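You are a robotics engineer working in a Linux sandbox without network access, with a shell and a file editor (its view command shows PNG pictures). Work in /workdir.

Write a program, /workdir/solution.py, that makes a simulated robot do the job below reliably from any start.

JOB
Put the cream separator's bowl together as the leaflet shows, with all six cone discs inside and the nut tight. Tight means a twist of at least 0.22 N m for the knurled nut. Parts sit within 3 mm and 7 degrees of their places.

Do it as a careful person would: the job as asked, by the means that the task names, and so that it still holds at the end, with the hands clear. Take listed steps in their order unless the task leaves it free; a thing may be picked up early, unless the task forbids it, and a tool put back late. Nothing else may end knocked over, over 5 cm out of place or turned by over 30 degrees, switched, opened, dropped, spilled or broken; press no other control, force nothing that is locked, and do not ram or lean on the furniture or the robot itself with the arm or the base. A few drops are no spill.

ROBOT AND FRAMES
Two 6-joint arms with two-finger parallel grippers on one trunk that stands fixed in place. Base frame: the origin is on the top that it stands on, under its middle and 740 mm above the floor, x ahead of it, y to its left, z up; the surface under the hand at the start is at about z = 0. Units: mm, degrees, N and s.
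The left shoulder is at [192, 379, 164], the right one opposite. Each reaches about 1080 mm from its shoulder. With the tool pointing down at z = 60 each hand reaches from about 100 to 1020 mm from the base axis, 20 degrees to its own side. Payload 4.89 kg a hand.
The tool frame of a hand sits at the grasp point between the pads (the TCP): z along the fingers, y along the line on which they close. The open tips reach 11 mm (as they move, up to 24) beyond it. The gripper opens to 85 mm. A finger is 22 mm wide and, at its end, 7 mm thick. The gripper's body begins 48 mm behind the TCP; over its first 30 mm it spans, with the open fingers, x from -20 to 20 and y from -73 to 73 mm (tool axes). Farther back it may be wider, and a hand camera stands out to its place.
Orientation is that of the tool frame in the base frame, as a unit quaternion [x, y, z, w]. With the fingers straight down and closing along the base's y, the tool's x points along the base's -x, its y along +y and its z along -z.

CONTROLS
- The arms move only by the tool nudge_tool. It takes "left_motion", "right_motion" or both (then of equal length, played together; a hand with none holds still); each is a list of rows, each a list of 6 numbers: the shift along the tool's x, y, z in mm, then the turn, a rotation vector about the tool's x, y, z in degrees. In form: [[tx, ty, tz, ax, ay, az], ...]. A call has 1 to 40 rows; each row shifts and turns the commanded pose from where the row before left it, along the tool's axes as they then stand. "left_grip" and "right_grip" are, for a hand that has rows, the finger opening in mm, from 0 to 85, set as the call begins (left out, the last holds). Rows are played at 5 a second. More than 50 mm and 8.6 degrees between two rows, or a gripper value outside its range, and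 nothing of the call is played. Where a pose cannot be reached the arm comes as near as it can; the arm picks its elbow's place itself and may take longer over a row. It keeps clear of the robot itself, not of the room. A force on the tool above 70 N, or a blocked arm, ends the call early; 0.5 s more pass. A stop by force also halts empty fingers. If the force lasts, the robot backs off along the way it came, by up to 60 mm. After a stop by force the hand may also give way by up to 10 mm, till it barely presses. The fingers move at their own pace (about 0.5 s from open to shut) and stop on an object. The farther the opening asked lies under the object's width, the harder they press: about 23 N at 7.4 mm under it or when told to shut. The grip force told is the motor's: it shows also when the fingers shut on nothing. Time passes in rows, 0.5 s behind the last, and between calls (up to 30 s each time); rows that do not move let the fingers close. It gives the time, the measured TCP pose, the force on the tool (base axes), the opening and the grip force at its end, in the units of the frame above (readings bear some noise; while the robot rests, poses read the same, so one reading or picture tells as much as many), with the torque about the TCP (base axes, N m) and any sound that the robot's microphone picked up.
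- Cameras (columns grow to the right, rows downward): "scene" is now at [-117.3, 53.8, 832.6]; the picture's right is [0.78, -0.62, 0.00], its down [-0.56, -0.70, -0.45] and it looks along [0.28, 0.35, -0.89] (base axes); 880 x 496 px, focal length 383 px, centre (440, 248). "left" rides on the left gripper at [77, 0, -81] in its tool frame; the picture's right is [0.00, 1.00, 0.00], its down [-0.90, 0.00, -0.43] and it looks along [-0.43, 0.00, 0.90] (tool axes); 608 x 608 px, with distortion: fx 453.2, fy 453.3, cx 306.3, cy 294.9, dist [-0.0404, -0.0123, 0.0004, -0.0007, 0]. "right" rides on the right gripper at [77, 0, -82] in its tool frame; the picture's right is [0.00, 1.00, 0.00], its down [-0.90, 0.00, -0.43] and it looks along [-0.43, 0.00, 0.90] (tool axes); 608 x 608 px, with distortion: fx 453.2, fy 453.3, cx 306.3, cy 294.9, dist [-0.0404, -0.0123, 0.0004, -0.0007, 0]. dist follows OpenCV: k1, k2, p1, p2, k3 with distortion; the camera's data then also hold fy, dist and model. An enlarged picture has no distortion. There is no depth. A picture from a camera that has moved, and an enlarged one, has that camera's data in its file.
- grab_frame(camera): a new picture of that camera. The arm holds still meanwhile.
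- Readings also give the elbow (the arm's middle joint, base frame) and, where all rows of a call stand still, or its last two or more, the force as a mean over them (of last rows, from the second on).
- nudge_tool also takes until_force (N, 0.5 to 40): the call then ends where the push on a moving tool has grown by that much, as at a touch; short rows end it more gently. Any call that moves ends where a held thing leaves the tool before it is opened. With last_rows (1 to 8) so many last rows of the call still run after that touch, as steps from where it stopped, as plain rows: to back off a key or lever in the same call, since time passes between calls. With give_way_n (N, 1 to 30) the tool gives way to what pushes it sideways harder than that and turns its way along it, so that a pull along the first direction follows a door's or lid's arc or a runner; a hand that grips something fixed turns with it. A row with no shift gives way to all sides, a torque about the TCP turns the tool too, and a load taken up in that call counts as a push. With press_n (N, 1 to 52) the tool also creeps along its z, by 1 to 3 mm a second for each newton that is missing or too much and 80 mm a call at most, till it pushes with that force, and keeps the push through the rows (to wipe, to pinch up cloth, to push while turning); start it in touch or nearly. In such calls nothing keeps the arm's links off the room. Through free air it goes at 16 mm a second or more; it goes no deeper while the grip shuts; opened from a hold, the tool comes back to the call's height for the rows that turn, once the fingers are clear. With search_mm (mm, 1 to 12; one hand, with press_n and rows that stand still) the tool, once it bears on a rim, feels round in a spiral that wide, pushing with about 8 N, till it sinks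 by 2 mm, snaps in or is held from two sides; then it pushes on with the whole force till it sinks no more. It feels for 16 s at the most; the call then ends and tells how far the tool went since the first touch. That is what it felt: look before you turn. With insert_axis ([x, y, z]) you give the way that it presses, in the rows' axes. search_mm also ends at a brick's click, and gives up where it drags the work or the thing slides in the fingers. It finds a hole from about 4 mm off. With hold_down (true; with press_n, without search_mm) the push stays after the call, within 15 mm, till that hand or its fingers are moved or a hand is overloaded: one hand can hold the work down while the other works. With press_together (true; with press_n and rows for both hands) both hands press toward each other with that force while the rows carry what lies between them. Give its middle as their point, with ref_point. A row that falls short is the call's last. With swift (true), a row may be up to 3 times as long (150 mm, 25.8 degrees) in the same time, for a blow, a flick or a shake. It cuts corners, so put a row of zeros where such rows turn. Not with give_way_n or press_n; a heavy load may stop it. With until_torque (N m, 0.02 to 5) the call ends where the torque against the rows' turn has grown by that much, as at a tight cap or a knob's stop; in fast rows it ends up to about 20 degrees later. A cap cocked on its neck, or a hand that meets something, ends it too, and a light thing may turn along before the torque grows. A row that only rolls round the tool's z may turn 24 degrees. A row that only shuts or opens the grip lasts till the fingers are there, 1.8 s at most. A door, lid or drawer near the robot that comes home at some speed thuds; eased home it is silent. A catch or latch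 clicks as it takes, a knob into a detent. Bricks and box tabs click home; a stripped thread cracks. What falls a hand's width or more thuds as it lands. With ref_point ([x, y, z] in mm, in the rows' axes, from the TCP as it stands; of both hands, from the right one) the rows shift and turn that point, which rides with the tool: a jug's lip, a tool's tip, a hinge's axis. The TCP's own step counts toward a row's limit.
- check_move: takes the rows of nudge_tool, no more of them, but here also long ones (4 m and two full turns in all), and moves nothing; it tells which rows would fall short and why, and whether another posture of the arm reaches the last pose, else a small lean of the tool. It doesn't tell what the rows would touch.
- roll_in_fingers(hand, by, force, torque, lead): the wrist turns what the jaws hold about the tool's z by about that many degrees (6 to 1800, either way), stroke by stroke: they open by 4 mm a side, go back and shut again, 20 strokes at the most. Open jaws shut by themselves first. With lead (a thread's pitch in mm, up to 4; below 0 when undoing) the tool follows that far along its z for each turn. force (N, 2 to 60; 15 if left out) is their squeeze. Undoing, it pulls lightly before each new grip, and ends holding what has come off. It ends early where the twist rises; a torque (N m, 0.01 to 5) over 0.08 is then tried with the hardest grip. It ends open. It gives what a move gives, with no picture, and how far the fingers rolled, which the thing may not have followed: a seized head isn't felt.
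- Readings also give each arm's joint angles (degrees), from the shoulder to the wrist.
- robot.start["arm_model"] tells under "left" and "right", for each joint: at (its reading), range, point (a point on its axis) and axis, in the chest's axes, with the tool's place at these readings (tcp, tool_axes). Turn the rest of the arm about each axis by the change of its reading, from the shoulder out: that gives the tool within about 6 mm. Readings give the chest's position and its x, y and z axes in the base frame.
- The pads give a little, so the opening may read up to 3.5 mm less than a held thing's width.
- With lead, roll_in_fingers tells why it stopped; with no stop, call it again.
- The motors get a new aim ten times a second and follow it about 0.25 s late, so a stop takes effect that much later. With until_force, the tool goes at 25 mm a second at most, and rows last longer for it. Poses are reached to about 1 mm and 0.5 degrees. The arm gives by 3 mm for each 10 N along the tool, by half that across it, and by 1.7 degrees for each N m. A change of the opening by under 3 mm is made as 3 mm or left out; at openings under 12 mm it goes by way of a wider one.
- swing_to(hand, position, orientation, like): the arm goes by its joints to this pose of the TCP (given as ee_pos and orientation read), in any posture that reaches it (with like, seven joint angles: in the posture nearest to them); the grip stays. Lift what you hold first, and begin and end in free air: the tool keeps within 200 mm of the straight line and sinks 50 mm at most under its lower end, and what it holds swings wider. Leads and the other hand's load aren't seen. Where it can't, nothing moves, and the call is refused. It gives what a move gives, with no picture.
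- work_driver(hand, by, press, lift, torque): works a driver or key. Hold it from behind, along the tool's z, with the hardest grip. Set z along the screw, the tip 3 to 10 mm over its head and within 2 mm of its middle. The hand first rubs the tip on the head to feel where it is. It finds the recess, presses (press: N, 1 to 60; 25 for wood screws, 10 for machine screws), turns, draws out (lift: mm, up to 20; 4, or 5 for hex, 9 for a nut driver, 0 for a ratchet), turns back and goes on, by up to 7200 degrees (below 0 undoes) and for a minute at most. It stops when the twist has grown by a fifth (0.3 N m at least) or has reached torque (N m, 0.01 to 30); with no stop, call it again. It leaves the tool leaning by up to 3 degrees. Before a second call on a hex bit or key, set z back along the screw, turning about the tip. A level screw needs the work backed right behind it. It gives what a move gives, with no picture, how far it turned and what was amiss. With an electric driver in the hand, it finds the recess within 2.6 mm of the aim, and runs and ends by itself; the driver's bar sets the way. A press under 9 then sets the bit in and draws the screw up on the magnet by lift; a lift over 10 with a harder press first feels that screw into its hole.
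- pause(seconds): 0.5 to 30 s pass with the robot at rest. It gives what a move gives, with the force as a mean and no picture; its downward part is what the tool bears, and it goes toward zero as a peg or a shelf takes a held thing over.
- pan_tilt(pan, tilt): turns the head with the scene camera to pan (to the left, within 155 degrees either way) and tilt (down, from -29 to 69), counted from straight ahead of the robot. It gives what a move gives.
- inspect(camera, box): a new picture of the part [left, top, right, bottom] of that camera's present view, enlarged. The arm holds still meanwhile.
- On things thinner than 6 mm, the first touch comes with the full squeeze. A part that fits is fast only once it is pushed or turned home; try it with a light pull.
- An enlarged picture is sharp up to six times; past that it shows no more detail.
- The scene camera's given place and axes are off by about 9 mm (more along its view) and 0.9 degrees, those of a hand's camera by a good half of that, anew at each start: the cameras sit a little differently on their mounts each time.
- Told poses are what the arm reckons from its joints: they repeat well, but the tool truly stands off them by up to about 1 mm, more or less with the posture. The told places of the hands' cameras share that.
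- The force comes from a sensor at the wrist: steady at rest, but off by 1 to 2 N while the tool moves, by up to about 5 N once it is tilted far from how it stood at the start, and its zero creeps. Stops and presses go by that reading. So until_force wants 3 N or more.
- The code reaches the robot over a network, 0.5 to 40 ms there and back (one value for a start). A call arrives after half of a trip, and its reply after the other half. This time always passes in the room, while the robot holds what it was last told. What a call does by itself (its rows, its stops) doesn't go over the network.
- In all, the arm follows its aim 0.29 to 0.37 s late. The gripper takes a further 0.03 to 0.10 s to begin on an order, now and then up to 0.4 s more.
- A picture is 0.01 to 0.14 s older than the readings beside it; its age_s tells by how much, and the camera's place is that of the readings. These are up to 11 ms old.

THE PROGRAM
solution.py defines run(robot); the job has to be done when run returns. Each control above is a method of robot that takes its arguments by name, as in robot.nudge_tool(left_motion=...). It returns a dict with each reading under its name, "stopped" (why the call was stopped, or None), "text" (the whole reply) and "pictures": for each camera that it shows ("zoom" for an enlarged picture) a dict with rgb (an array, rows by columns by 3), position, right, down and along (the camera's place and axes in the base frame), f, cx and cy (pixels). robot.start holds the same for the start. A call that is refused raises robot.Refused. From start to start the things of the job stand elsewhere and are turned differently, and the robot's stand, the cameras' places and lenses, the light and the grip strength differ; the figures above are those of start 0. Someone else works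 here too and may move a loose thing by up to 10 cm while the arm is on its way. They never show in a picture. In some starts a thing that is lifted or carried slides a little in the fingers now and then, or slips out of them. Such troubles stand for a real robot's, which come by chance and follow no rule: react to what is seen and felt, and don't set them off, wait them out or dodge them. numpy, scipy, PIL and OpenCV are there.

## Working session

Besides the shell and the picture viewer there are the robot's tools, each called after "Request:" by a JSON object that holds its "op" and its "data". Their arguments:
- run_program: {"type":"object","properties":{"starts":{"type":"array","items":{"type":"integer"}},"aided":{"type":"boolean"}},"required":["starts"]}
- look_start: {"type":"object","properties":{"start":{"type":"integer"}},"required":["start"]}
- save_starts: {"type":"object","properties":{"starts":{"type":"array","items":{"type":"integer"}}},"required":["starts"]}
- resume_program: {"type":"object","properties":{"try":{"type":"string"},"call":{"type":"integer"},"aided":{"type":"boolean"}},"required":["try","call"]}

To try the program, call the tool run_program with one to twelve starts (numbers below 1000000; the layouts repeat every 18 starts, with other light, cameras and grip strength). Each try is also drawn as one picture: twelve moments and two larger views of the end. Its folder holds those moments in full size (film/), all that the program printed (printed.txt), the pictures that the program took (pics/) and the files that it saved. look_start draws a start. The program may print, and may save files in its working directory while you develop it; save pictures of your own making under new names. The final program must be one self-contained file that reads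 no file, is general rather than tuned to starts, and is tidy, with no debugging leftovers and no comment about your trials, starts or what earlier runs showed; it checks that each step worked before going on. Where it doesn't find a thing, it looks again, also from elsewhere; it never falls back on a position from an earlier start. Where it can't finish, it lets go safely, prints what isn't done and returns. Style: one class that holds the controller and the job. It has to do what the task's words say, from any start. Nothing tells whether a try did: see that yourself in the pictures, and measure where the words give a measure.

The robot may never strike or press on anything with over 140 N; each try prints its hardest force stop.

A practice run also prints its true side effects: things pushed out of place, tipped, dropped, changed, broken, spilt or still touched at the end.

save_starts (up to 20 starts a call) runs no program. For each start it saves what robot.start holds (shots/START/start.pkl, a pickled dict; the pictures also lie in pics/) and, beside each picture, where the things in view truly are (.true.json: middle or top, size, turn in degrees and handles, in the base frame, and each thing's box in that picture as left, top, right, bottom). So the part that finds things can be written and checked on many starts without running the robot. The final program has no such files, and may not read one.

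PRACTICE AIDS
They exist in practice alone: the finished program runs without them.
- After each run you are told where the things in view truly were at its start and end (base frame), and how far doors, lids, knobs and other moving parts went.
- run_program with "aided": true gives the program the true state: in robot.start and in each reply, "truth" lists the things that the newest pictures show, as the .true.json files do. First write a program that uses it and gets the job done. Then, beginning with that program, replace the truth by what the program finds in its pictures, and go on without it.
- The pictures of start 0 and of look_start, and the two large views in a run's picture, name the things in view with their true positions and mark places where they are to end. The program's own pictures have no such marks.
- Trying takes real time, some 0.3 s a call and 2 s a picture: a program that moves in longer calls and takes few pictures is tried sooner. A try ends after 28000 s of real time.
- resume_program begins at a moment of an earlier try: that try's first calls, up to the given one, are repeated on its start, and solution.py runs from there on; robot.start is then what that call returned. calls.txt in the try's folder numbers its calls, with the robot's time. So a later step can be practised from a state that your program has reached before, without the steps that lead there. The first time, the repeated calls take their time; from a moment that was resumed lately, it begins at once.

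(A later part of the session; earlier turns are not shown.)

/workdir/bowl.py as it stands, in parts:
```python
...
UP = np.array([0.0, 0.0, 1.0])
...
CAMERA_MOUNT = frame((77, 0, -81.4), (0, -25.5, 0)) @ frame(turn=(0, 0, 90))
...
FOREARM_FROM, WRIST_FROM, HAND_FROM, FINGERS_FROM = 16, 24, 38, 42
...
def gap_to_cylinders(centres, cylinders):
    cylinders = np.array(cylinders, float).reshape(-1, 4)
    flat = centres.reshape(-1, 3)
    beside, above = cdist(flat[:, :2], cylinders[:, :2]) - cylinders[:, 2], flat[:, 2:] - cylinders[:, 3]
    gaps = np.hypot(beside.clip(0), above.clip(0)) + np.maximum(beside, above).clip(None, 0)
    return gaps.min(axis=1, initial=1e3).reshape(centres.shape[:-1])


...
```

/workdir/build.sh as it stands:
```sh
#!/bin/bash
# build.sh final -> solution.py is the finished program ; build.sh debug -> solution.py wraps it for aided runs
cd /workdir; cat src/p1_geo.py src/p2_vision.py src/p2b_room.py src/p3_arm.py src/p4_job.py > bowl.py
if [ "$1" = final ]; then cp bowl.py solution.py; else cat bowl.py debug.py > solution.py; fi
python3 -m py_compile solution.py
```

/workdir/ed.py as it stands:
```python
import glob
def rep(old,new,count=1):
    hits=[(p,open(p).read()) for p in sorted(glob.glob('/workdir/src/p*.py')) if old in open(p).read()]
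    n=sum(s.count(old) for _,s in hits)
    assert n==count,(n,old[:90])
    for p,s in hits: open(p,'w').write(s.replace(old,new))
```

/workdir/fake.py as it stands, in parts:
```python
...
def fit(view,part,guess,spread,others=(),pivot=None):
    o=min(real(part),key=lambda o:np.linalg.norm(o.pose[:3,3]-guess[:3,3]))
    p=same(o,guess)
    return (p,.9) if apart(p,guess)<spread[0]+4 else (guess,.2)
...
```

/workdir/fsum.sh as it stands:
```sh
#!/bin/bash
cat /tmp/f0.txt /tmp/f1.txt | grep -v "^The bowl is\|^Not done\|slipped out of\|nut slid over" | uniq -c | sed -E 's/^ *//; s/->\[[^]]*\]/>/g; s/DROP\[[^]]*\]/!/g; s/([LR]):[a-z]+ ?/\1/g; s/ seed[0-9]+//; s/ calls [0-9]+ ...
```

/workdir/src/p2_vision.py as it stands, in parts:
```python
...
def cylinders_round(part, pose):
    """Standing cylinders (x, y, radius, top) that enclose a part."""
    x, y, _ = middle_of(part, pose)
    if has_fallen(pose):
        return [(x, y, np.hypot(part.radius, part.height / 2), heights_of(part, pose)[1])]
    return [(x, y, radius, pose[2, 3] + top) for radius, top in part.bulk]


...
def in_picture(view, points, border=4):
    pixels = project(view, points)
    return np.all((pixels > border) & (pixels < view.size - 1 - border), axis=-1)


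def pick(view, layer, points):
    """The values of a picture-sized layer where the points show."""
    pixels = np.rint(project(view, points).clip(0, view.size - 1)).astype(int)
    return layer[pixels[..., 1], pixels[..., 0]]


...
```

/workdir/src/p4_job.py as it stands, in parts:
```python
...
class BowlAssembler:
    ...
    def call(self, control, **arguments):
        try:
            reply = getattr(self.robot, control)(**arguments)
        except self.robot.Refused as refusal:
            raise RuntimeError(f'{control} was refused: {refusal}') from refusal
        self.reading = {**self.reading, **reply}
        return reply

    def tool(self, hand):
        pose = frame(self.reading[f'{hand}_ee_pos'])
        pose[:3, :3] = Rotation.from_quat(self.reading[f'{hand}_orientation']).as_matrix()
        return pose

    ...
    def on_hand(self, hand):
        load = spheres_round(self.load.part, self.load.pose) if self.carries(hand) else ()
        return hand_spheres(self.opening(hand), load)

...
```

```bash
cd /workdir; sleep 120; cat /tmp/bash_jobs.1000/e408ec352e79/rc 2>/dev/null; ./fsum.sh; ps aux | grep fake.py | head
```

```text
0
1 Step 1: neither hand can get at the sealing ring.
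9 Step 10: the fingers shut on 0 mm, not on the hood.
1 == L0 done 11 sim 989 cpu 44 ? L!0 L>0 LL!112 L>112 L^186 >0 LL!180 L>117 L^189 >0 LL!97 ? ? ? ? LLLLLLLLLL>0 LL!90 ? L>90 L>0 L['hood[ 52. 127.]>@7', 'nut[170.  46.]>@7']
1 Step 1: neither hand can get at the sealing ring.
1 Step 1: no clear way for the left hand.
1 Step 11: the base is no longer where it was seen.
1 == L1 done 11 sim 663 cpu 61 ? L!0 L>0 LLL!112 L>0 LL!117 ? L^178 >0 LL!0 LL!90 L>0 L['top disc[135. 248.]>@4', 'base[323. 203.]>@10']
1 == L2 done 11 sim 723 cpu 21 ? R!0 RR!112 R>112 R>0 RR!117 R^183 >0 RR!97 R^204 >0 RR!180 R^178 >180 R>90 R>0 R['top disc[169. -68.]>@2', 'top disc[226. -13.]>@5']
1 Step 11: neither hand can get at the nut.
1 == L3 done 11 sim 772 cpu 20 ? R!0 RR!0 RL!117 L>0 LL!0 LL!180 L>0 L^178 >180 R>90 L>0 R['hood[ 358. -210.]>@4', 'nut[ 81. 104.]>@10']
2 Step 9: no clear way for the left hand.
1 Step 11: the nut is no longer where it was seen.
1 Step 11: neither hand can get at the nut.
2 Step 11: no clear way for the left hand.
1 == L4 done 11 sim 994 cpu 454 ? ? ? ? R>0 R!0 ? RR!0 L^439 ^439 L!180 L>117 LLR^180 >0 LL!97 ? L^226 >0 LLL!180 R^178 >180 LR>90 L^481 ^468 >0 R['nut[297. 205.]>@3', 'nut[366. 167.]>@8']
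1 Step 2: the base is no longer where it was seen.
1 Step 9: the base is no longer where it was seen.
2 Step 10: the fingers shut on 0 mm, not on the hood.
1 == L5 done 11 sim 842 cpu 30 ? R!0 ? RR!0 ? R>0 LR!180 ? L^179 >117 L>0 LL!97 LLR>0 LL!90 ? L>0 L['base[342. 220.]>@1', 'base[416. 207.]>@8']
1 Step 10: the base is no longer where it was seen.
1 == L6 done 11 sim 870 cpu 52 ? ? L!0 LR!112 R^183 >0 RR!180 ? R>117 L>0 RR!97 R^200 >0 RR>0 R!180 ? R^178 >180 R>180 R>90 R>0 R['nut[  6. 177.]>@3', 'base[311. 245.]>@9']
1 Step 6: the base is no longer where it was seen.
1 == L7 done 11 sim 724 cpu 28 ? R!0 RR!112 R>0 R>0 >0 R!180 ? R^187 >117 R>0 RR!0 RR>0 R!90 R>0 R['hood[135.   9.]>@1', 'base[282. 254.]>@5']
1 == L8 done 11 sim 789 cpu 42 ? R>0 R!0 RR!112 R>112 R^193 >0 RL!180 ? L^184 >117 L>0 LL!97 L^187 >0 LL>0 R!90 R>0 R['nut[278. 246.]>@6', 'nut[193. 209.]>@8']
1 Step 2: the base is no longer where it was seen.
1 == L9 done 11 sim 785 cpu 24 ? R!0 ? RR!112 ? R>0 R? ^288 ^288 R!117 ? R>0 RR!97 R>0 RR!180 R^178 >180 R>90 R>0 R['base[341. 196.]>@1', 'top disc[ 15. 216.]>@5']
1 Step 11: the nut is no longer where it was seen.
1 == L10 done 11 sim 639 cpu 18 ? ? R!0 RR!112 R^185 >0 RR!180 R^179 >117 R>0 RR!0 RRR!90 R>0 R['nut[ 282. -205.]>@8', 'nut[ 259. -153.]>@8']
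1 Step 1: the right hand cannot get at the sealing ring.
1 == L11 done 11 sim 657 cpu 23 ? R!0 RLR!0 RL!117 L>0 LL!97 ? L^218 >0 LR!90 ? R>0 R['hood[257. -69.]>@2', 'hood[169. -49.]>@4']
1 Step 5: the base is no longer where it was seen.
1 == L12 done 11 sim 825 cpu 127 R!0 LR!112 ? R>112 R>127 R>0 R>0 >0 R!117 R>0 RR!97 R^198 >0 RR>0 R!90 ? R>0 R['nut[ 10. 250.]>@1', 'base[290. 284.]>@4']
1 Step 10: the hood is no longer where it was seen.
1 == L13 done 11 sim 641 cpu 17 ? R!0 RR!0 RL!117 R>0 RRR!0 RR!90 R>0 R['nut[218. -46.]>@8', 'hood[ 299. -203.]>@8']
1 == L14 done 11 sim 808 cpu 47 ? ? R!0 LR!112 R>0 RR!117 L>0 RR!0 RR!180 ? L^178 >180 L>105 L>0 L['hood[230. -44.]>@0', 'nut[ 20. 258.]>@2']
1 Step 1: neither hand can get at the sealing ring.
1 Step 11: the base is no longer where it was seen.
1 == L15 done 11 sim 645 cpu 23 ? ? R!0 RL!0 LL!117 L^181 >0 LR!97 R^223 >0 RR!90 ? R>0 R['hood[193. 296.]>@0', 'base[324. 227.]>@10']
1 Step 10: the hood is no longer where it was seen.
1 Step 10: the base is no longer where it was seen.
1 == L16 done 11 sim 818 cpu 28 ? ? ? ? ? ? L!0 LR>0 R!0 RL!117 R>0 RRR!0 RR!180 R^178 >180 R>90 R>0 R['hood[181. -74.]>@8', 'base[120. 180.]>@9']
1 == L17 done 11 sim 766 cpu 40 ? ? ? ? R!0 LR!0 RR>0 L!117 ? R^205 >0 RR!0 RL!180 ? L^178 >180 L>105 L>0 L['hood[131. -62.]>@8', 'nut[-26. 105.]>@9']
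agent    12425  0.0  0.0   4320  2656 ?        S    20:30   0:00 grep fake.py
```

```bash
cd /workdir && python3 - <<'EOF'
from ed import rep
rep("        if error > 0.7 or np.linalg.norm(mount[:3, 3] - CAMERA_MOUNT[:3, 3]) > 21:\n","        if error > 0.7:\n")
EOF
./build.sh debug; awk 'length>120{print FILENAME":"FNR": "$0}' src/*.py; python3 -m pyflakes bowl.py 2>&1 | head
```

```text
src/p2_vision.py:277:     return np.concatenate([pick(view, field, points @ some[:, :3, :3].transpose(0, 2, 1) + some[:, None, :3, 3]) @ wanted
src/p2_vision.py:417:             cv2.fillConvexPoly(silhouette, np.array([before[index - 1], before[index], after[index], after[index - 1]]), 1)
src/p2b_room.py:57:         values = np.mean([pick(view, layer, points) * in_picture(view, points) for view, layer in zip(views, layers)], 0)
src/p4_job.py:143:             parts[:, FINGERS_FROM:] = gap_to_cylinders(centres[:, FINGERS_FROM:], others) - 2 + 3 * min(self.troubles, 2)
src/p4_job.py:242:             reply = self.call('swing_to', hand=hand, position=tool[:3, 3].tolist(), like=np.insert(joints, 2, 0).tolist(),
src/p4_job.py:432:             likely *= gap_to_cylinders(cells - 25 * UP, [c for t in self.things for c in cylinders_round(t.part, t.pose)]) > 8
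src/p4_job.py:486:         fits = [fit(view, part, guess, (3, 3, 6, 10, 10), pivot=part.height / 2 * UP) for guess in guesses[:2] + [thing.pose]]
python3.13: No module named pyflakes
```

```bash
cd /workdir && cat > /tmp/e4.py <<'EOF'
import sys; sys.path.insert(0,'/workdir')
from ed import rep
rep('''    return np.concatenate([pick(view, field, points @ some[:, :3, :3].transpose(0, 2, 1) + some[:, None, :3, 3]) @ wanted
                           for some in np.array_split(poses, 1 + len(poses) // 1000)]).real
''','''    return np.concatenate([pick(view, field, apply_each(some, points)) @ wanted
                           for some in np.array_split(poses, 1 + len(poses) // 1000)]).real
''')
rep('''def inverse(pose):
''','''def apply_each(poses, points):
    return points @ poses[:, :3, :3].transpose(0, 2, 1) + poses[:, None, :3, 3]


def inverse(pose):
''')
rep("centres.append(on_hand[:, :3] @ arm.tool[:, :3, :3].transpose(0, 2, 1) + arm.tool[:, None, :3, 3])","centres.append(apply_each(arm.tool, on_hand[:, :3]))")
rep('''            cv2.fillConvexPoly(silhouette, np.array([before[index - 1], before[index], after[index], after[index - 1]]), 1)
''','''            facet = np.array([before[index - 1], before[index], after[index], after[index - 1]])
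            cv2.fillConvexPoly(silhouette, facet, 1)
''')
rep('''        values = np.mean([pick(view, layer, points) * in_picture(view, points) for view, layer in zip(views, layers)], 0)
''','''        values = sum(pick(view, layer, points) * in_picture(view, points) for view, layer in zip(views, layers))
''')
rep("return (values[:, paper].mean(axis=1) - values[:, ~paper].mean(axis=1)) / 2\n","return (values[:, paper].mean(axis=1) - values[:, ~paper].mean(axis=1)) / (2 * len(views))\n")
rep('''            parts[:, FINGERS_FROM:] = gap_to_cylinders(centres[:, FINGERS_FROM:], others) - 2 + 3 * min(self.troubles, 2)
''','''            parts[:, FINGERS_FROM:] = gap_to_cylinders(centres[:, FINGERS_FROM:], others) + min(3 * self.troubles, 6) - 2
''')
rep('''            parts[:, FINGERS_FROM:] = gap_to_cylinders(centres[:, FINGERS_FROM:], others) + min(3 * self.troubles, 6) - 2
''','''            margin = max(2 - 3 * self.troubles, -4)
            parts[:, FINGERS_FROM:] = gap_to_cylinders(centres[:, FINGERS_FROM:], others) - margin
''')
rep('''            reply = self.call('swing_to', hand=hand, position=tool[:3, 3].tolist(), like=np.insert(joints, 2, 0).tolist(),
                              orientation=Rotation.from_matrix(tool[:3, :3]).as_quat().tolist())
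''','''            reply = self.call('swing_to', hand=hand, position=tool[:3, 3].tolist(),
                              orientation=Rotation.from_matrix(tool[:3, :3]).as_quat().tolist(),
                              like=np.insert(joints, 2, 0).tolist())
''')
rep('''            likely *= gap_to_cylinders(cells - 25 * UP, [c for t in self.things for c in cylinders_round(t.part, t.pose)]) > 8
''','''            for thing in self.things:
                likely *= gap_to_cylinders(cells - 25 * UP, cylinders_round(thing.part, thing.pose)) > 8
''')
rep('''        fits = [fit(view, part, guess, (3, 3, 6, 10, 10), pivot=part.height / 2 * UP) for guess in guesses[:2] + [thing.pose]]
''','''        fits = [fit(view, part, guess, (3, 3, 6, 10, 10), pivot=part.height / 2 * UP)
                for guess in (*guesses[:2], thing.pose)]
''')
EOF
python3 /tmp/e4.py; ./build.sh debug; awk 'length>120{print FILENAME":"FNR": "$0}' src/*.py; rm -f /tmp/survey3.pkl; python3 fake.py 0 3
```

```text
The bowl is together and the nut is tight.
== L3 seed0 done 11 sim 445 calls 293 cpu 13 ? R:seal R:disc R:cone R:cone R:cone R:cone L:cone L:cone L:top L:hood L:nut []
```

Request:
{"op": "run_program", "data": {"starts": [306,307,310,311,314,318,322,323], "aided": true}}

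```text
start 306: the program ran to its end; ended at 596 s after 305 calls; force stops 0; side effects: none; picture: runs/035_start306/film.png
truly, at the start (base frame, mm): separator bowl base middle [309.0, 484.0, 52.0], turned 132.0 degrees; cone disc middle [345.0, 382.0, 36.0], turned -135.0 degrees; cone disc middle [413.0, 450.0, 36.0], turned -124.0 degrees; cone disc middle [481.0, 518.0, 36.0], turned -113.0 degrees; cone disc middle [413.0, 314.0, 36.0], turned -102.0 degrees; cone disc middle [481.0, 382.0, 36.0], turned -91.0 degrees; cone disc middle [549.0, 450.0, 36.0], turned -80.0 degrees; disc carrier middle [134.0, 245.0, 25.0], turned -168.0 degrees; top disc middle [259.0, 308.0, 17.0], turned 35.0 degrees; sealing ring middle [247.0, 120.0, 17.0], turned -135.0 degrees; bowl hood middle [52.0, 127.0, 36.0], turned -164.0 degrees; knurled nut middle [170.0, 46.0, 8.0], turned -113.0 degrees; leaflet middle [534.0, 48.0, 133.0], turned -150.0 degrees
truly, at the end (base frame, mm): separator bowl base middle [312.0, 485.0, 52.0], turned 109.0 degrees; cone disc middle [312.0, 484.0, 35.0], turned -171.0 degrees; cone disc middle [312.0, 484.0, 43.0], turned -52.0 degrees; cone disc middle [312.0, 484.0, 39.0], turned -111.0 degrees; cone disc middle [312.0, 484.0, 51.0], turned -113.0 degrees; cone disc middle [312.0, 484.0, 47.0], turned -112.0 degrees; cone disc middle [312.0, 484.0, 55.0], turned 9.0 degrees; top disc middle [312.0, 484.0, 66.0], turned 13.0 degrees; sealing ring middle [312.0, 484.0, 16.0], turned 155.0 degrees; bowl hood middle [312.0, 484.0, 55.0], turned 99.0 degrees; knurled nut middle [312.0, 485.0, 98.0], turned -94.0 degrees
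[call 47] Step 2: the fingers shut on 0 mm, not on the disc carrier.
[call 53] Step 2: the disc carrier is no longer where it was seen.
[call 88] Step 3: the cone disc stuck 13 mm above its place.
The bowl is together and the nut is tight.
calls 305 pics 61 sim 595.7 real 1510 cpu 80 mem 266

start 307: the program ran to its end; ended at 536 s after 280 calls; force stops 0; side effects: none; picture: runs/035_start307/film.png
truly, at the start (base frame, mm): separator bowl base middle [323.0, 203.0, 52.0], turned 59.0 degrees; cone disc middle [345.0, 382.0, 36.0], turned -135.0 degrees; cone disc middle [413.0, 450.0, 36.0], turned -124.0 degrees; cone disc middle [481.0, 518.0, 36.0], turned -113.0 degrees; cone disc middle [413.0, 314.0, 36.0], turned -102.0 degrees; cone disc middle [481.0, 382.0, 36.0], turned -91.0 degrees; cone disc middle [549.0, 450.0, 36.0], turned -80.0 degrees; disc carrier middle [255.0, 295.0, 25.0], turned -175.0 degrees; top disc middle [135.0, 248.0, 17.0], turned 105.0 degrees; sealing ring middle [247.0, 120.0, 17.0], turned -135.0 degrees; bowl hood middle [239.0, -40.0, 36.0], turned -52.0 degrees; knurled nut middle [103.0, 57.0, 8.0], turned 106.0 degrees; leaflet middle [603.0, 153.0, 133.0], turned -153.0 degrees
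truly, at the end (base frame, mm): separator bowl base middle [325.0, 202.0, 52.0], turned 34.0 degrees; cone disc middle [326.0, 203.0, 43.0], turned 138.0 degrees; cone disc middle [326.0, 203.0, 47.0], turned 137.0 degrees; cone disc middle [326.0, 203.0, 55.0], turned -102.0 degrees; cone disc middle [326.0, 203.0, 35.0], turned -159.0 degrees; cone disc middle [326.0, 203.0, 39.0], turned -162.0 degrees; cone disc middle [326.0, 203.0, 51.0], turned 138.0 degrees; sealing ring middle [325.0, 203.0, 16.0], turned 34.0 degrees; bowl hood middle [326.0, 202.0, 55.0], turned -155.0 degrees; knurled nut middle [325.0, 202.0, 98.0], turned 94.0 degrees; leaflet middle [603.0, 153.0, 133.0], turned -153.0 degrees
[call 170] Step 10: the hood stuck 11 mm above its place.
The bowl is together and the nut is tight.
calls 280 pics 52 sim 536.2 real 1439 cpu 65 mem 268

start 310: the program ran to its end; ended at 2227 s after 707 calls; force stops 0; side effects: none; picture: runs/035_start310/film.png
truly, at the start (base frame, mm): cone disc middle [345.0, 382.0, 36.0], turned -135.0 degrees; cone disc middle [413.0, 450.0, 36.0], turned -124.0 degrees; cone disc middle [481.0, 518.0, 36.0], turned -113.0 degrees; cone disc middle [413.0, 314.0, 36.0], turned -102.0 degrees; cone disc middle [481.0, 382.0, 36.0], turned -91.0 degrees; cone disc middle [549.0, 450.0, 36.0], turned -80.0 degrees; disc carrier middle [352.0, 157.0, 25.0], turned -45.0 degrees; top disc middle [129.0, 10.0, 17.0], turned 152.0 degrees; sealing ring middle [247.0, 118.0, 17.0], turned -133.0 degrees; bowl hood middle [81.0, 112.0, 36.0], turned 111.0 degrees; knurled nut middle [297.0, 205.0, 8.0], turned 75.0 degrees; leaflet middle [554.0, 81.0, 133.0], turned -125.0 degrees
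truly, at the end (base frame, mm): separator bowl base middle [140.0, 316.0, 52.0], turned 85.0 degrees; cone disc middle [345.0, 382.0, 36.0], turned -135.0 degrees; cone disc middle [413.0, 450.0, 36.0], turned -124.0 degrees; cone disc middle [481.0, 518.0, 36.0], turned -113.0 degrees; cone disc middle [413.0, 314.0, 36.0], turned -102.0 degrees; cone disc middle [481.0, 382.0, 36.0], turned -91.0 degrees; cone disc middle [549.0, 450.0, 36.0], turned -80.0 degrees; disc carrier middle [352.0, 157.0, 25.0], turned -45.0 degrees; top disc middle [129.0, 10.0, 17.0], turned 152.0 degrees; sealing ring middle [220.0, 418.0, 3.0], turned 54.0 degrees; bowl hood middle [81.0, 112.0, 36.0], turned 111.0 degrees; knurled nut middle [297.0, 205.0, 8.0], turned 75.0 degrees; leaflet middle [554.0, 81.0, 133.0], turned -125.0 degrees
[call 21] Step 1: no clear way for the right hand.
[call 126] Step 1: neither hand can get the sealing ring onto the spindle.
[call 135] Step 1: the fingers met something 5 mm above their hold on the sealing ring.
[call 239] Step 1: neither hand can get the sealing ring onto the spindle.
[call 267] Step 1: no clear way for the left hand.
[call 365] Step 1: neither hand can get the sealing ring onto the spindle.
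[call 416] Step 1: no clear way for the left hand.
[call 440] Step 1: the sealing ring met something on its way down.
[call 445] Step 1: the sealing ring met something on its way down.
[call 534] Step 1: neither hand can get the sealing ring onto the spindle.
[call 619] Step 1: neither hand can get the sealing ring onto the spindle.
[call 706] Step 1: neither hand can get the sealing ring onto the spindle.
Not done: sealing ring, disc carrier, cone disc, cone disc, cone disc, cone disc, cone disc, cone disc, top disc, hood, nut
calls 707 pics 179 sim 2226.5 real 3370 cpu 714 mem 297

start 311: the program ran to its end; ended at 590 s after 312 calls; force stops 0; side effects: none; picture: runs/035_start311/film.png
truly, at the start (base frame, mm): separator bowl base middle [342.0, 220.0, 52.0], turned -148.0 degrees; cone disc middle [345.0, 382.0, 36.0], turned -135.0 degrees; cone disc middle [413.0, 450.0, 36.0], turned -124.0 degrees; cone disc middle [481.0, 518.0, 36.0], turned -113.0 degrees; cone disc middle [413.0, 314.0, 36.0], turned -102.0 degrees; cone disc middle [481.0, 382.0, 36.0], turned -91.0 degrees; cone disc middle [549.0, 450.0, 36.0], turned -80.0 degrees; disc carrier middle [163.0, 175.0, 25.0], turned 104.0 degrees; top disc middle [79.0, 281.0, 17.0], turned -165.0 degrees; sealing ring middle [247.0, 120.0, 17.0], turned -135.0 degrees; bowl hood middle [112.0, 57.0, 36.0], turned -14.0 degrees; knurled nut middle [199.0, -31.0, 8.0], turned 160.0 degrees; leaflet middle [505.0, 40.0, 133.0], turned -130.0 degrees
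truly, at the end (base frame, mm): separator bowl base middle [343.0, 222.0, 52.0], turned -163.0 degrees; cone disc middle [343.0, 222.0, 39.0], turned -148.0 degrees; cone disc middle [343.0, 223.0, 51.0], turned -148.0 degrees; cone disc middle [343.0, 223.0, 43.0], turned -30.0 degrees; cone disc middle [342.0, 223.0, 35.0], turned 149.0 degrees; cone disc middle [343.0, 223.0, 47.0], turned -89.0 degrees; cone disc middle [343.0, 223.0, 55.0], turned -151.0 degrees; sealing ring middle [343.0, 222.0, 16.0], turned 175.0 degrees; bowl hood middle [343.0, 223.0, 55.0], turned 90.0 degrees; knurled nut middle [343.0, 222.0, 98.0], turned -95.0 degrees; leaflet middle [505.0, 40.0, 133.0], turned -130.0 degrees
The bowl is together and the nut is tight.
calls 312 pics 56 sim 590.2 real 1593 cpu 67 mem 273

start 314: the program ran to its end; ended at 632 s after 311 calls; force stops 0; side effects: none; picture: runs/035_start314/film.png
truly, at the start (base frame, mm): cone disc middle [345.0, 382.0, 36.0], turned -135.0 degrees; cone disc middle [413.0, 450.0, 36.0], turned -124.0 degrees; cone disc middle [481.0, 518.0, 36.0], turned -113.0 degrees; cone disc middle [413.0, 314.0, 36.0], turned -102.0 degrees; cone disc middle [481.0, 382.0, 36.0], turned -91.0 degrees; cone disc middle [549.0, 450.0, 36.0], turned -80.0 degrees; disc carrier middle [282.0, 492.0, 25.0], turned -97.0 degrees; top disc middle [-26.0, 193.0, 17.0], turned 70.0 degrees; sealing ring middle [247.0, 120.0, 17.0], turned -135.0 degrees; bowl hood middle [118.0, 227.0, 36.0], turned -70.0 degrees; knurled nut middle [278.0, 246.0, 8.0], turned -26.0 degrees; leaflet middle [588.0, 142.0, 133.0], turned -139.0 degrees
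truly, at the end (base frame, mm): separator bowl base middle [57.0, 121.0, 52.0], turned -36.0 degrees; cone disc middle [57.0, 122.0, 51.0], turned 148.0 degrees; cone disc middle [57.0, 122.0, 43.0], turned 88.0 degrees; cone disc middle [57.0, 122.0, 39.0], turned 149.0 degrees; cone disc middle [57.0, 122.0, 35.0], turned -31.0 degrees; cone disc middle [57.0, 122.0, 47.0], turned 148.0 degrees; cone disc middle [57.0, 122.0, 55.0], turned 148.0 degrees; disc carrier middle [57.0, 122.0, 49.0], turned -92.0 degrees; sealing ring middle [57.0, 122.0, 16.0], turned -82.0 degrees; bowl hood middle [58.0, 121.0, 55.0], turned -117.0 degrees; knurled nut middle [57.0, 121.0, 98.0], turned 2.0 degrees
[call 51] Step 1: the base is no longer where it was seen.
The bowl is together and the nut is tight.
calls 311 pics 61 sim 632.1 real 1625 cpu 75 mem 269

start 318: the program ran to its end; ended at 672 s after 319 calls; force stops 0; side effects: none; picture: runs/035_start318/film.png
truly, at the start (base frame, mm): separator bowl base middle [290.0, 284.0, 52.0], turned -131.0 degrees; cone disc middle [345.0, 382.0, 36.0], turned -135.0 degrees; cone disc middle [413.0, 450.0, 36.0], turned -124.0 degrees; cone disc middle [481.0, 518.0, 36.0], turned -113.0 degrees; cone disc middle [413.0, 314.0, 36.0], turned -102.0 degrees; cone disc middle [481.0, 382.0, 36.0], turned -91.0 degrees; cone disc middle [549.0, 450.0, 36.0], turned -80.0 degrees; disc carrier middle [141.0, 253.0, 25.0], turned -73.0 degrees; top disc middle [349.0, 175.0, 17.0], turned -154.0 degrees; sealing ring middle [247.0, 120.0, 17.0], turned -135.0 degrees; bowl hood middle [161.0, -13.0, 36.0], turned 92.0 degrees; leaflet middle [506.0, 54.0, 133.0], turned -139.0 degrees
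truly, at the end (base frame, mm): separator bowl base middle [254.0, 245.0, 52.0], turned -147.0 degrees; cone disc middle [254.0, 244.0, 39.0], turned -105.0 degrees; cone disc middle [254.0, 244.0, 47.0], turned -105.0 degrees; cone disc middle [254.0, 244.0, 55.0], turned -165.0 degrees; cone disc middle [254.0, 244.0, 43.0], turned -105.0 degrees; cone disc middle [254.0, 244.0, 51.0], turned -165.0 degrees; sealing ring middle [254.0, 246.0, 16.0], turned 8.0 degrees; bowl hood middle [254.0, 244.0, 55.0], turned 57.0 degrees; knurled nut middle [254.0, 245.0, 98.0], turned -77.0 degrees; leaflet middle [506.0, 54.0, 133.0], turned -139.0 degrees
[call 19] Step 1: the base is no longer where it was seen.
[call 77] Step 2: the disc carrier slipped out of the fingers.
The bowl is together and the nut is tight.
calls 319 pics 67 sim 672.3 real 1646 cpu 100 mem 267

start 322: the program ran to its end; ended at 697 s after 332 calls; force stops 0; side effects: none; picture: runs/035_start322/film.png
truly, at the start (base frame, mm): separator bowl base middle [232.0, 420.0, 52.0], turned -168.0 degrees; cone disc middle [345.0, 382.0, 36.0], turned -135.0 degrees; cone disc middle [413.0, 450.0, 36.0], turned -124.0 degrees; cone disc middle [481.0, 518.0, 36.0], turned -113.0 degrees; cone disc middle [413.0, 314.0, 36.0], turned -102.0 degrees; cone disc middle [481.0, 382.0, 36.0], turned -91.0 degrees; cone disc middle [549.0, 450.0, 36.0], turned -80.0 degrees; disc carrier middle [152.0, 313.0, 25.0], turned -86.0 degrees; top disc middle [289.0, 287.0, 17.0], turned -103.0 degrees; sealing ring middle [247.0, 120.0, 17.0], turned -135.0 degrees; bowl hood middle [181.0, -74.0, 36.0], turned -51.0 degrees; knurled nut middle [15.0, 278.0, 8.0], turned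 152.0 degrees; leaflet middle [520.0, 85.0, 133.0], turned -129.0 degrees
truly, at the end (base frame, mm): separator bowl base middle [121.0, 182.0, 52.0], turned 136.0 degrees; cone disc middle [121.0, 182.0, 43.0], turned -39.0 degrees; cone disc middle [122.0, 182.0, 51.0], turned -161.0 degrees; cone disc middle [121.0, 182.0, 55.0], turned 139.0 degrees; sealing ring middle [120.0, 183.0, 16.0], turned -11.0 degrees; bowl hood middle [122.0, 182.0, 55.0], turned -140.0 degrees; knurled nut middle [121.0, 182.0, 98.0], turned -22.0 degrees; leaflet middle [520.0, 85.0, 133.0], turned -129.0 degrees
[call 198] Step 10: the hood slipped out of the fingers.
[call 211] Step 10: the hood slipped out of the fingers.
The bowl is together and the nut is tight.
calls 332 pics 64 sim 697.1 real 1723 cpu 113 mem 270

start 323: the program ran to its end; ended at 846 s after 376 calls; force stops 0; side effects: none; picture: runs/035_start323/film.png
truly, at the start (base frame, mm): separator bowl base middle [157.0, 283.0, 52.0], turned -150.0 degrees; cone disc middle [310.0, 346.0, 36.0], turned -135.0 degrees; cone disc middle [378.0, 414.0, 36.0], turned -124.0 degrees; cone disc middle [445.0, 482.0, 36.0], turned -113.0 degrees; cone disc middle [378.0, 279.0, 36.0], turned -102.0 degrees; cone disc middle [445.0, 346.0, 36.0], turned -91.0 degrees; cone disc middle [513.0, 414.0, 36.0], turned -80.0 degrees; disc carrier middle [248.0, 217.0, 25.0], turned 96.0 degrees; top disc middle [101.0, 137.0, 17.0], turned 13.0 degrees; sealing ring middle [212.0, 85.0, 17.0], turned -135.0 degrees; bowl hood middle [131.0, -62.0, 36.0], turned -134.0 degrees; knurled nut middle [-26.0, 105.0, 8.0], turned -128.0 degrees; leaflet middle [442.0, -26.0, 133.0], turned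 -140.0 degrees
truly, at the end (base frame, mm): separator bowl base middle [221.0, 220.0, 52.0], turned -144.0 degrees; cone disc middle [222.0, 220.0, 47.0], turned 97.0 degrees; sealing ring middle [221.0, 220.0, 16.0], turned 145.0 degrees; bowl hood middle [221.0, 220.0, 55.0], turned -69.0 degrees; knurled nut middle [221.0, 220.0, 98.0], turned -142.0 degrees; leaflet middle [442.0, -26.0, 133.0], turned -140.0 degrees
[call 16] Step 1: the right hand was stopped in row 12 (right hand): the arm was blocked; the commanded pose is now the measured one.
[call 47] Step 1: the sealing ring slipped out of the fingers.
[call 75] Step 2: the disc carrier slipped out of the fingers.
[call 212] Step 8: the cone disc is no longer where it was seen.
[call 216] Step 8: the right hand was stopped in row 1 (right hand): the arm was blocked (forearm on something outside); the commanded pose is now the measured one.
[call 222] Step 8: the cone disc is no longer where it was seen.
[call 245] Step 9: the top disc slipped out of the fingers.
The bowl is together and the nut is tight.
calls 376 pics 83 sim 846.5 real 1941 cpu 173 mem 271
```

```bash
cd /workdir; grep -v "      \|LOCATE\|NOTE" runs/035_start310/log.txt | sed 's/| truth.*//' | cut -c1-190 | sed -n 1,110p | grep -v " pic[0-9]"
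```

```text
  #1 pan_tilt {'pan': -20, 'tilt': 52} None
  #3 pan_tilt {'pan': 60, 'tilt': 52} None
  #5 pan_tilt {'pan': 20, 'tilt': 63} None
STEP 1 sealing ring call 6
  #8 pan_tilt {'pan': -20, 'tilt': 52} None
  #10 t19.8 (8) r rows19  [311.5, 157.1, 361.0] [ 54.  17.  68.  85.  90. -52.] F [0.4, 0.0, 0.5] Tz 0.02 w 85.2 0.0  
  #12 pan_tilt {'pan': 20, 'tilt': 63} None
  #14 pan_tilt {'pan': 60, 'tilt': 52} None
  #16 t36.3 (5) r rows7  [390.8, 241.6, 321.7] [ 53.  34.  49.  83.  90. -26.] F [-0.1, 0.0, 0.1] Tz -0.01 w 85.2 0.1  
  #18 t44.9 (8) r rows16  [103.2, -20.0, 385.5] [ 64. -15.  97.  82.  90.  90.] F [0.4, 0.5, 0.4] Tz -0.01 w 85.2 0.1  
  #20 t54.1 (9) r rows13  [116.7, -114.3, 329.1] [ 54. -30. 114.  85.  90. 156.] F [0.0, 0.3, 0.6] Tz 0.0 w 85.2 0.1  
PLAN right False None 7.8s
TROUBLE no clear way for the right hand 
  #22 t65.3 (10) r rows2  [116.8, -114.2, 329.1] [ 54. -30. 114.  85.  90. 156.] F [0.0, 0.4, 0.9] Tz 0.0 w 85.2 0.1  
STEP 1 sealing ring call 22
  #23 pan_tilt {'pan': -20, 'tilt': 52} None
  #25 pan_tilt {'pan': 20, 'tilt': 63} None
  #27 pan_tilt {'pan': -20, 'tilt': 52} None
  #29 pan_tilt {'pan': 20, 'tilt': 63} None
  #31 pan_tilt {'pan': 60, 'tilt': 52} None
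TAKE right sealing ring [253.4 123.6  14. ]
CALIBRATE right
  #33 t111.9 (9) r rows8  [129.1, 13.6, 189.7] [ 63.  -6. 119. 113.  90. 165.] F [0.0, 0.0, 0.5] Tz -0.01 w 16.4 0.1  
  #35 t114.0 (2) r rows4  [130.5, -48.4, 169.6] [ 58. -14. 129. 115.  90. 148.] F [-0.1, 0.0, 0.8] Tz 0.01 w 16.4 0.0  
  #37 t116.1 (2) r rows5  [130.8, 8.0, 260.4] [ 63. -10. 112. 102.  90. 153.] F [0.3, 0.0, 0.0] Tz -0.03 w 16.4 0.0  
  #39 t120.4 (4) r rows13  [187.3, 8.4, 260.4] [ 56.  -8. 110. 102.  90.  56.] F [-0.7, 0.2, 0.1] Tz -0.01 w 16.4 0.1  
  #41 t123.5 (3) r rows5  [130.5, 8.2, 169.6] [ 63.  -5. 122. 117.  90.  63.] F [0.1, -0.4, 0.4] Tz -0.01 w 16.4 0.2  
  #43 t128.3 (5) r rows16  [130.8, 65.3, 170.0] [ 66.   3. 114. 116.  90. -24.] F [0.4, -0.1, 0.4] Tz -0.02 w 16.4 0.0  
  #45 t130.9 (2) r rows5  [130.7, 7.6, 259.7] [ 63. -10. 112. 102.  90. -28.] F [-0.3, 0.1, 0.3] Tz -0.01 w 16.4 0.0  
   solve err 0.37 [128.5  10.3   0. ]
   solve err 0.37 [128.5  10.3   0. ]
MOUNT [-2.3 -2.3 10.9] [-0.01, 0.03, 0.33]
  #47 t135.5 (4) r rows7  [251.3, 123.2, 190.7] [ 57.  13.  98. 112.  90. -33.] F [-0.7, 0.0, 0.6] Tz -0.01 w 16.4 0.1  
  #49 t142.5 (7) r rows10  [247.3, 118.4, 190.5] [ 57.  12. 100. 112.  90. -93.] F [0.0, 0.3, 0.5] Tz 0.0 w 16.4 0.0  
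STUDY sealing ring [247.4 118.6  14.9] lean 0.4 yaw 0.3 | err [0.4 0.6 0.4] tilt 0 
  #51 t150.2 (8) r rows14  [181.5, 11.4, 149.1] [  67.    2.  147.  191.  108. -160.] F [2.1, 4.4, -0.6] Tz -0.19 w 16.4 0.0  
  #53 t153.2 (3) r rows8  [263.0, 83.6, 71.8] [  60.   26.  137.  206.  104. -165.] F [2.2, 4.3, -0.6] Tz -0.18 w 16.4 0.1  
  #54 t155.3 (2) r rows1 {'until_force': 5} [262.4, 83.4, 38.5] [  60.   32.  136.  212.  104. -165.] F [2.2, 4.2, -0.4] Tz -0.18 w 16.4 0.1  
  #55 t156.6 (2) r rows2  [262.4, 83.4, 38.3] [  60.   32.  136.  212.  104. -165.] F [2.5, 4.2, 0.4] Tz -0.17 w 6.4 29.7  
  #56 t158.7 (4) r rows7  [262.6, 83.0, 150.8] [  60.   12.  134.  189.  104. -165.] F [2.2, 4.4, -0.6] Tz -0.19 w 6.4 30.3  
PUTDOWN right sealing ring tilt 45
  #57 t160.6 (4) r rows6  [223.4, -58.4, 150.4] [  63.   -4.  150.  183.  119. -146.] F [2.9, 3.5, -0.1] Tz -0.25 w 6.4 30.1  
LOAD moved [-3.6 -2.   1.1] [-0.2 -0.1 -0. ] sealing ring [216.1 -20.3 127.3] lean 0.1 yaw -19.7 | err [-0.9  0.7  0.8] tilt 0 
  #59 t161.9 (2) r rows2  [227.1, -58.1, 151.8] [  63.   -4.  150.  183.  119. -146.] F [2.6, 3.3, -0.5] Tz -0.23 w 6.4 30.1  
  #60 t168.0 (11) r rows3 {'until_force': 5} [226.9, -58.1, 25.2] [  63.   31.  153.  221.  119. -146.] F [3.0, 3.2, 0.4] Tz -0.21 w 6.4 29.2 row 3 (right hand): TOUCH 
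  #61 t169.3 (2) r rows2  [226.8, -58.1, 25.2] [  63.   31.  153.  221.  119. -146.] F [2.6, 3.6, 0.0] Tz -0.28 w 14.0 0.1  
  #62 t171.0 (2) r rows5  [227.0, -58.4, 190.2] [  63.  -11.  147.  172.  119. -146.] F [2.8, 3.5, -0.9] Tz -0.24 w 14.0 0.0  
TAKE right sealing ring [220. -20.   0.]
  #63 t173.9 (3) r rows10  [220.0, -20.1, 189.8] [  50.   -7.  120.  113.   90. -149.] F [0.0, 0.2, 0.0] Tz -0.03 w 16.8 0.1  
  #65 t180.4 (7) r rows10  [219.6, -20.7, 189.6] [ 50.  -7. 120. 113.  90. -89.] F [0.2, -0.1, 0.1] Tz -0.02 w 16.8 0.0  
STUDY sealing ring [220.1 -20.9   0. ] lean 0.0 yaw 0.2 | err [ 0.1  0.1 -0.5] tilt 0 
PLAN right False [[50, -7, 120, 113, 90, -89], [90, -12, 143, 141, 134, -104], [90, -9, 144, 146, 134, -104]] 0.1s
  #67 t188.5 (8) r rows15  [94.0, -82.2, 150.2] [  90.   -9.  144.  145.  134. -104.] F [2.9, 2.8, 0.0] Tz -0.23 w 16.8 0.0  
  #69 t191.3 (3) r rows8  [217.4, -59.2, 58.2] [  68.   19.  150.  196.  127. -132.] F [2.8, 2.7, -0.1] Tz -0.24 w 16.8 0.0  
  #70 t193.4 (3) r rows1 {'until_force': 5} [217.2, -59.5, 25.2] [  68.   27.  150.  205.  127. -132.] F [3.0, 3.0, 1.0] Tz -0.29 w 16.8 0.1  
  #71 t194.7 (2) r rows2  [217.1, -59.5, 25.3] [  68.   27.  150.  205.  127. -132.] F [2.5, 3.1, 0.5] Tz -0.27 w 6.8 29.8  
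  #72 t196.8 (5) r rows7  [217.3, -59.2, 151.0] [  68.   -3.  146.  171.  127. -132.] F [2.6, 2.9, -0.7] Tz -0.28 w 6.8 30.7  
PUTDOWN right sealing ring tilt 45
  #73 t198.2 (3) r rows3  [196.6, -99.5, 150.9] [  69.  -10.  151.  168.  127. -131.] F [2.6, 3.0, -0.1] Tz -0.29 w 6.8 30.2  
LOAD moved [1.8 0.7 1.4] [0.4 0.5 0. ] sealing ring [201.8 -59.5 127. ] lean 0.8 yaw 0.1 | err [-0.2  0.4  0.5] tilt 1 
  #75 t199.5 (3) r rows2  [195.4, -99.8, 151.7] [  70.  -10.  151.  168.  128. -130.] F [3.0, 2.7, -0.6] Tz -0.25 w 6.8 30.2  
  #76 t205.5 (13) r rows3 {'until_force': 5} [194.2, -100.2, 25.2] [  70.   28.  156.  210.  128. -130.] F [3.0, 3.0, 1.1] Tz -0.26 w 6.8 30.1 row 3 (right hand): TOUCH 
  #77 t206.8 (2) r rows2  [194.2, -100.3, 25.3] [  70.   28.  156.  210.  128. -130.] F [2.5, 2.6, 0.6] Tz -0.23 w 14.0 0.1  
  #78 t208.5 (2) r rows5  [194.0, -100.5, 190.3] [  70.  -17.  148.  157.  128. -130.] F [2.9, 3.0, -0.2] Tz -0.29 w 14.0 0.0  
TAKE right sealing ring [199.8 -60.5   0. ]
  #79 t211.5 (3) r rows10  [200.5, -60.0, 189.8] [  48.  -14.  126.  112.   90. -142.] F [0.3, 0.1, -0.5] Tz -0.04 w 16.8 0.1  
  #81 t217.8 (7) r rows10  [200.1, -61.8, 189.7] [ 48. -14. 126. 112.  90. -82.] F [-0.3, 0.1, 0.4] Tz 0.02 w 16.8 0.0  
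STUDY sealing ring [199.9 -60.8   0. ] lean 0.0 yaw -0.2 | err [-1.1  0.2 -0.5] tilt 0 
  #83 t225.9 (8) r rows17  [258.1, 66.3, 149.7] [52. 34. 75. 64. 88.  2.] F [-1.7, -3.8, 0.6] Tz -0.16 w 16.8 0.1  
  #85 t228.9 (3) r rows8  [177.5, -28.8, 57.6] [ 53.  25. 104.  84.  88.   2.] F [-2.1, -3.3, 0.4] Tz -0.12 w 16.8 0.1  
  #86 t230.9 (2) r rows1 {'until_force': 5} [177.5, -28.9, 25.1] [ 53.  28. 106.  89.  88.   2.] F [-2.1, -3.5, 2.6] Tz -0.13 w 16.8 0.0  
  #87 t232.4 (3) r rows2  [177.5, -28.8, 25.1] [ 53.  28. 106.  89.  88.   2.] F [-1.8, -3.1, 1.1] Tz -0.13 w 6.4 30.1  
  #88 t234.5 (4) r rows7  [177.8, -29.1, 150.4] [53. 18. 99. 72. 88.  2.] F [-2.0, -3.5, 0.0] Tz -0.13 w 6.4 30.0  
PUTDOWN right sealing ring tilt 45
  #89 t235.7 (2) r rows2  [177.4, -27.6, 151.4] [53. 18. 98. 72. 88.  2.] F [-1.2, -3.4, 0.2] Tz -0.2 w 6.4 30.1  
```

```bash
cd /workdir && grep -B9 -A3 "blocked" runs/035_start323/log.txt | sed 's/| truth.*//' | grep -v "      " | cut -c1-330
```

```text
NOTE top(95,134,0)0.96 seal(205,89,14)0.92 hood(123,-59,0)0.87 nut(-33,101,0)0.80 disc(241,222,0)0.73 missing ['base', 'cone disc']
  #11 pic6 (3) scene [266, 122, 532, 272]
NOTE top(95,134,0)0.96 seal(205,89,14)0.92 hood(123,-59,0)0.87 cone(373,412,27)0.80 nut(-33,101,0)0.80 cone(372,276,27)0.79 cone(304,344,27)0.76 cone(509,412,27)0.76 cone(440,344,27)0.74 disc(241,222,0)0.73 missing ['base', 'cone disc']
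  #12 t24.5 (8) r rows25  [312.1, 157.0, 361.3] [  54.   17.   68.   85.   90. -112.] F [0.4, 0.1, 0.4] Tz 0.01 w 85.2 0.2  
  #13 pic7 (1) right 
NOTE top(97,138,0)0.92 nut(-31,104,0)0.91 hood(129,-64,0)0.88 seal(210,85,14)0.86 cone(308,350,27)0.85 cone(377,282,27)0.81 cone(373,412,27)0.80 cone(445,351,27)0.78 cone(509,412,27)0.76 disc(246,219,0)0.66 missing ['base', 'cone disc']
  #14 pan_tilt {'pan': 60, 'tilt': 52} None
  #15 pic8 (1) scene [327, 183, 593, 333]
NOTE top(97,138,0)0.92 nut(-31,104,0)0.91 hood(129,-64,0)0.88 seal(210,85,14)0.86 cone(308,350,27)0.85 cone(373,270,27)0.82 cone(373,412,27)0.80 cone(445,351,27)0.78 cone(509,412,27)0.76 disc(246,219,0)0.66 missing ['base', 'cone disc']
  #16 t38.4 (6) r rows12  [643.7, 77.9, 358.8] [  30.   42.   31.   72.   90. -111.] F [0.2, 0.0, 0.3] Tz 0.0 w 85.2 0.0 row 12 (right hand): the arm was blocked ['the right forearm leant on something, up to 28 N', 'stops so far: 1']
TROUBLE the right hand was stopped in row 12 (right hand): the arm was blocked; the commanded pose is now the measured one 
  #17 t39.5 (2) r rows2  [643.7, 77.9, 358.8] [  30.   42.   31.   72.   90. -111.] F [0.2, 0.1, 0.1] Tz -0.01 w 85.2 0.0  ['the right forearm leant on something, up to 15 N', 'stops so far: 1']
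STEP 1 sealing ring call 17
  #18 pan_tilt {'pan': 20, 'tilt': 63} None
--
STEP 8 cone disc call 213
  #214 pic65 (1) scene [184, 183, 450, 333]
NOTE hood(131,-62,0)2.00 base(221,221,0)2.00 top(101,138,0)1.00 nut(-26,105,0)1.00 cone(289,624,56)0.62 missing []
TAKE left cone disc [289.4 623.9  55.7]
PLAN right True [[73, 50, 41, 91, 90, 68], [80, -12, 30, 18, 90, 0]] 0.0s
  #215 t524.5 (19) r rows35  [-48.0, -263.1, 709.4] [ 80. -12.  30.  18.  90.  -0.] F [0.4, 0.7, -0.1] Tz -0.02 w 74.8 0.0  ['the right forearm leant on something, up to 45 N', 'hardest press of base, trunk or arm so far: 45 N', 'stops so far: 1']
  #216 t526.5 (3) r rows1  [-56.2, -257.1, 707.9] [ 84. -11.  30.  19.  90.   4.] F [0.7, 0.6, 0.2] Tz -0.02 w 74.8 0.0 row 1 (right hand): the arm was blocked (forearm on something outside) ['the right forearm leant on something, up to 74 N', 'hardest press of base, trunk or arm so far: 74 N', 'stops so far: 2']
TROUBLE the right hand was stopped in row 1 (right hand): the arm was blocked (forearm on something outside); the commanded pose is now the measured one 
  #217 t527.6 (1) l rows2  [-49.8, 265.5, 709.5] [ 81. -12.  30.  18.  90.   1.] F [0.1, -0.3, -0.1] Tz -0.03 w 70.8 0.2  ['hardest press of base, trunk or arm so far: 74 N', 'stops so far: 2']
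STEP 8 cone disc call 217
TAKE left cone disc [289.4 623.9  55.7]
```

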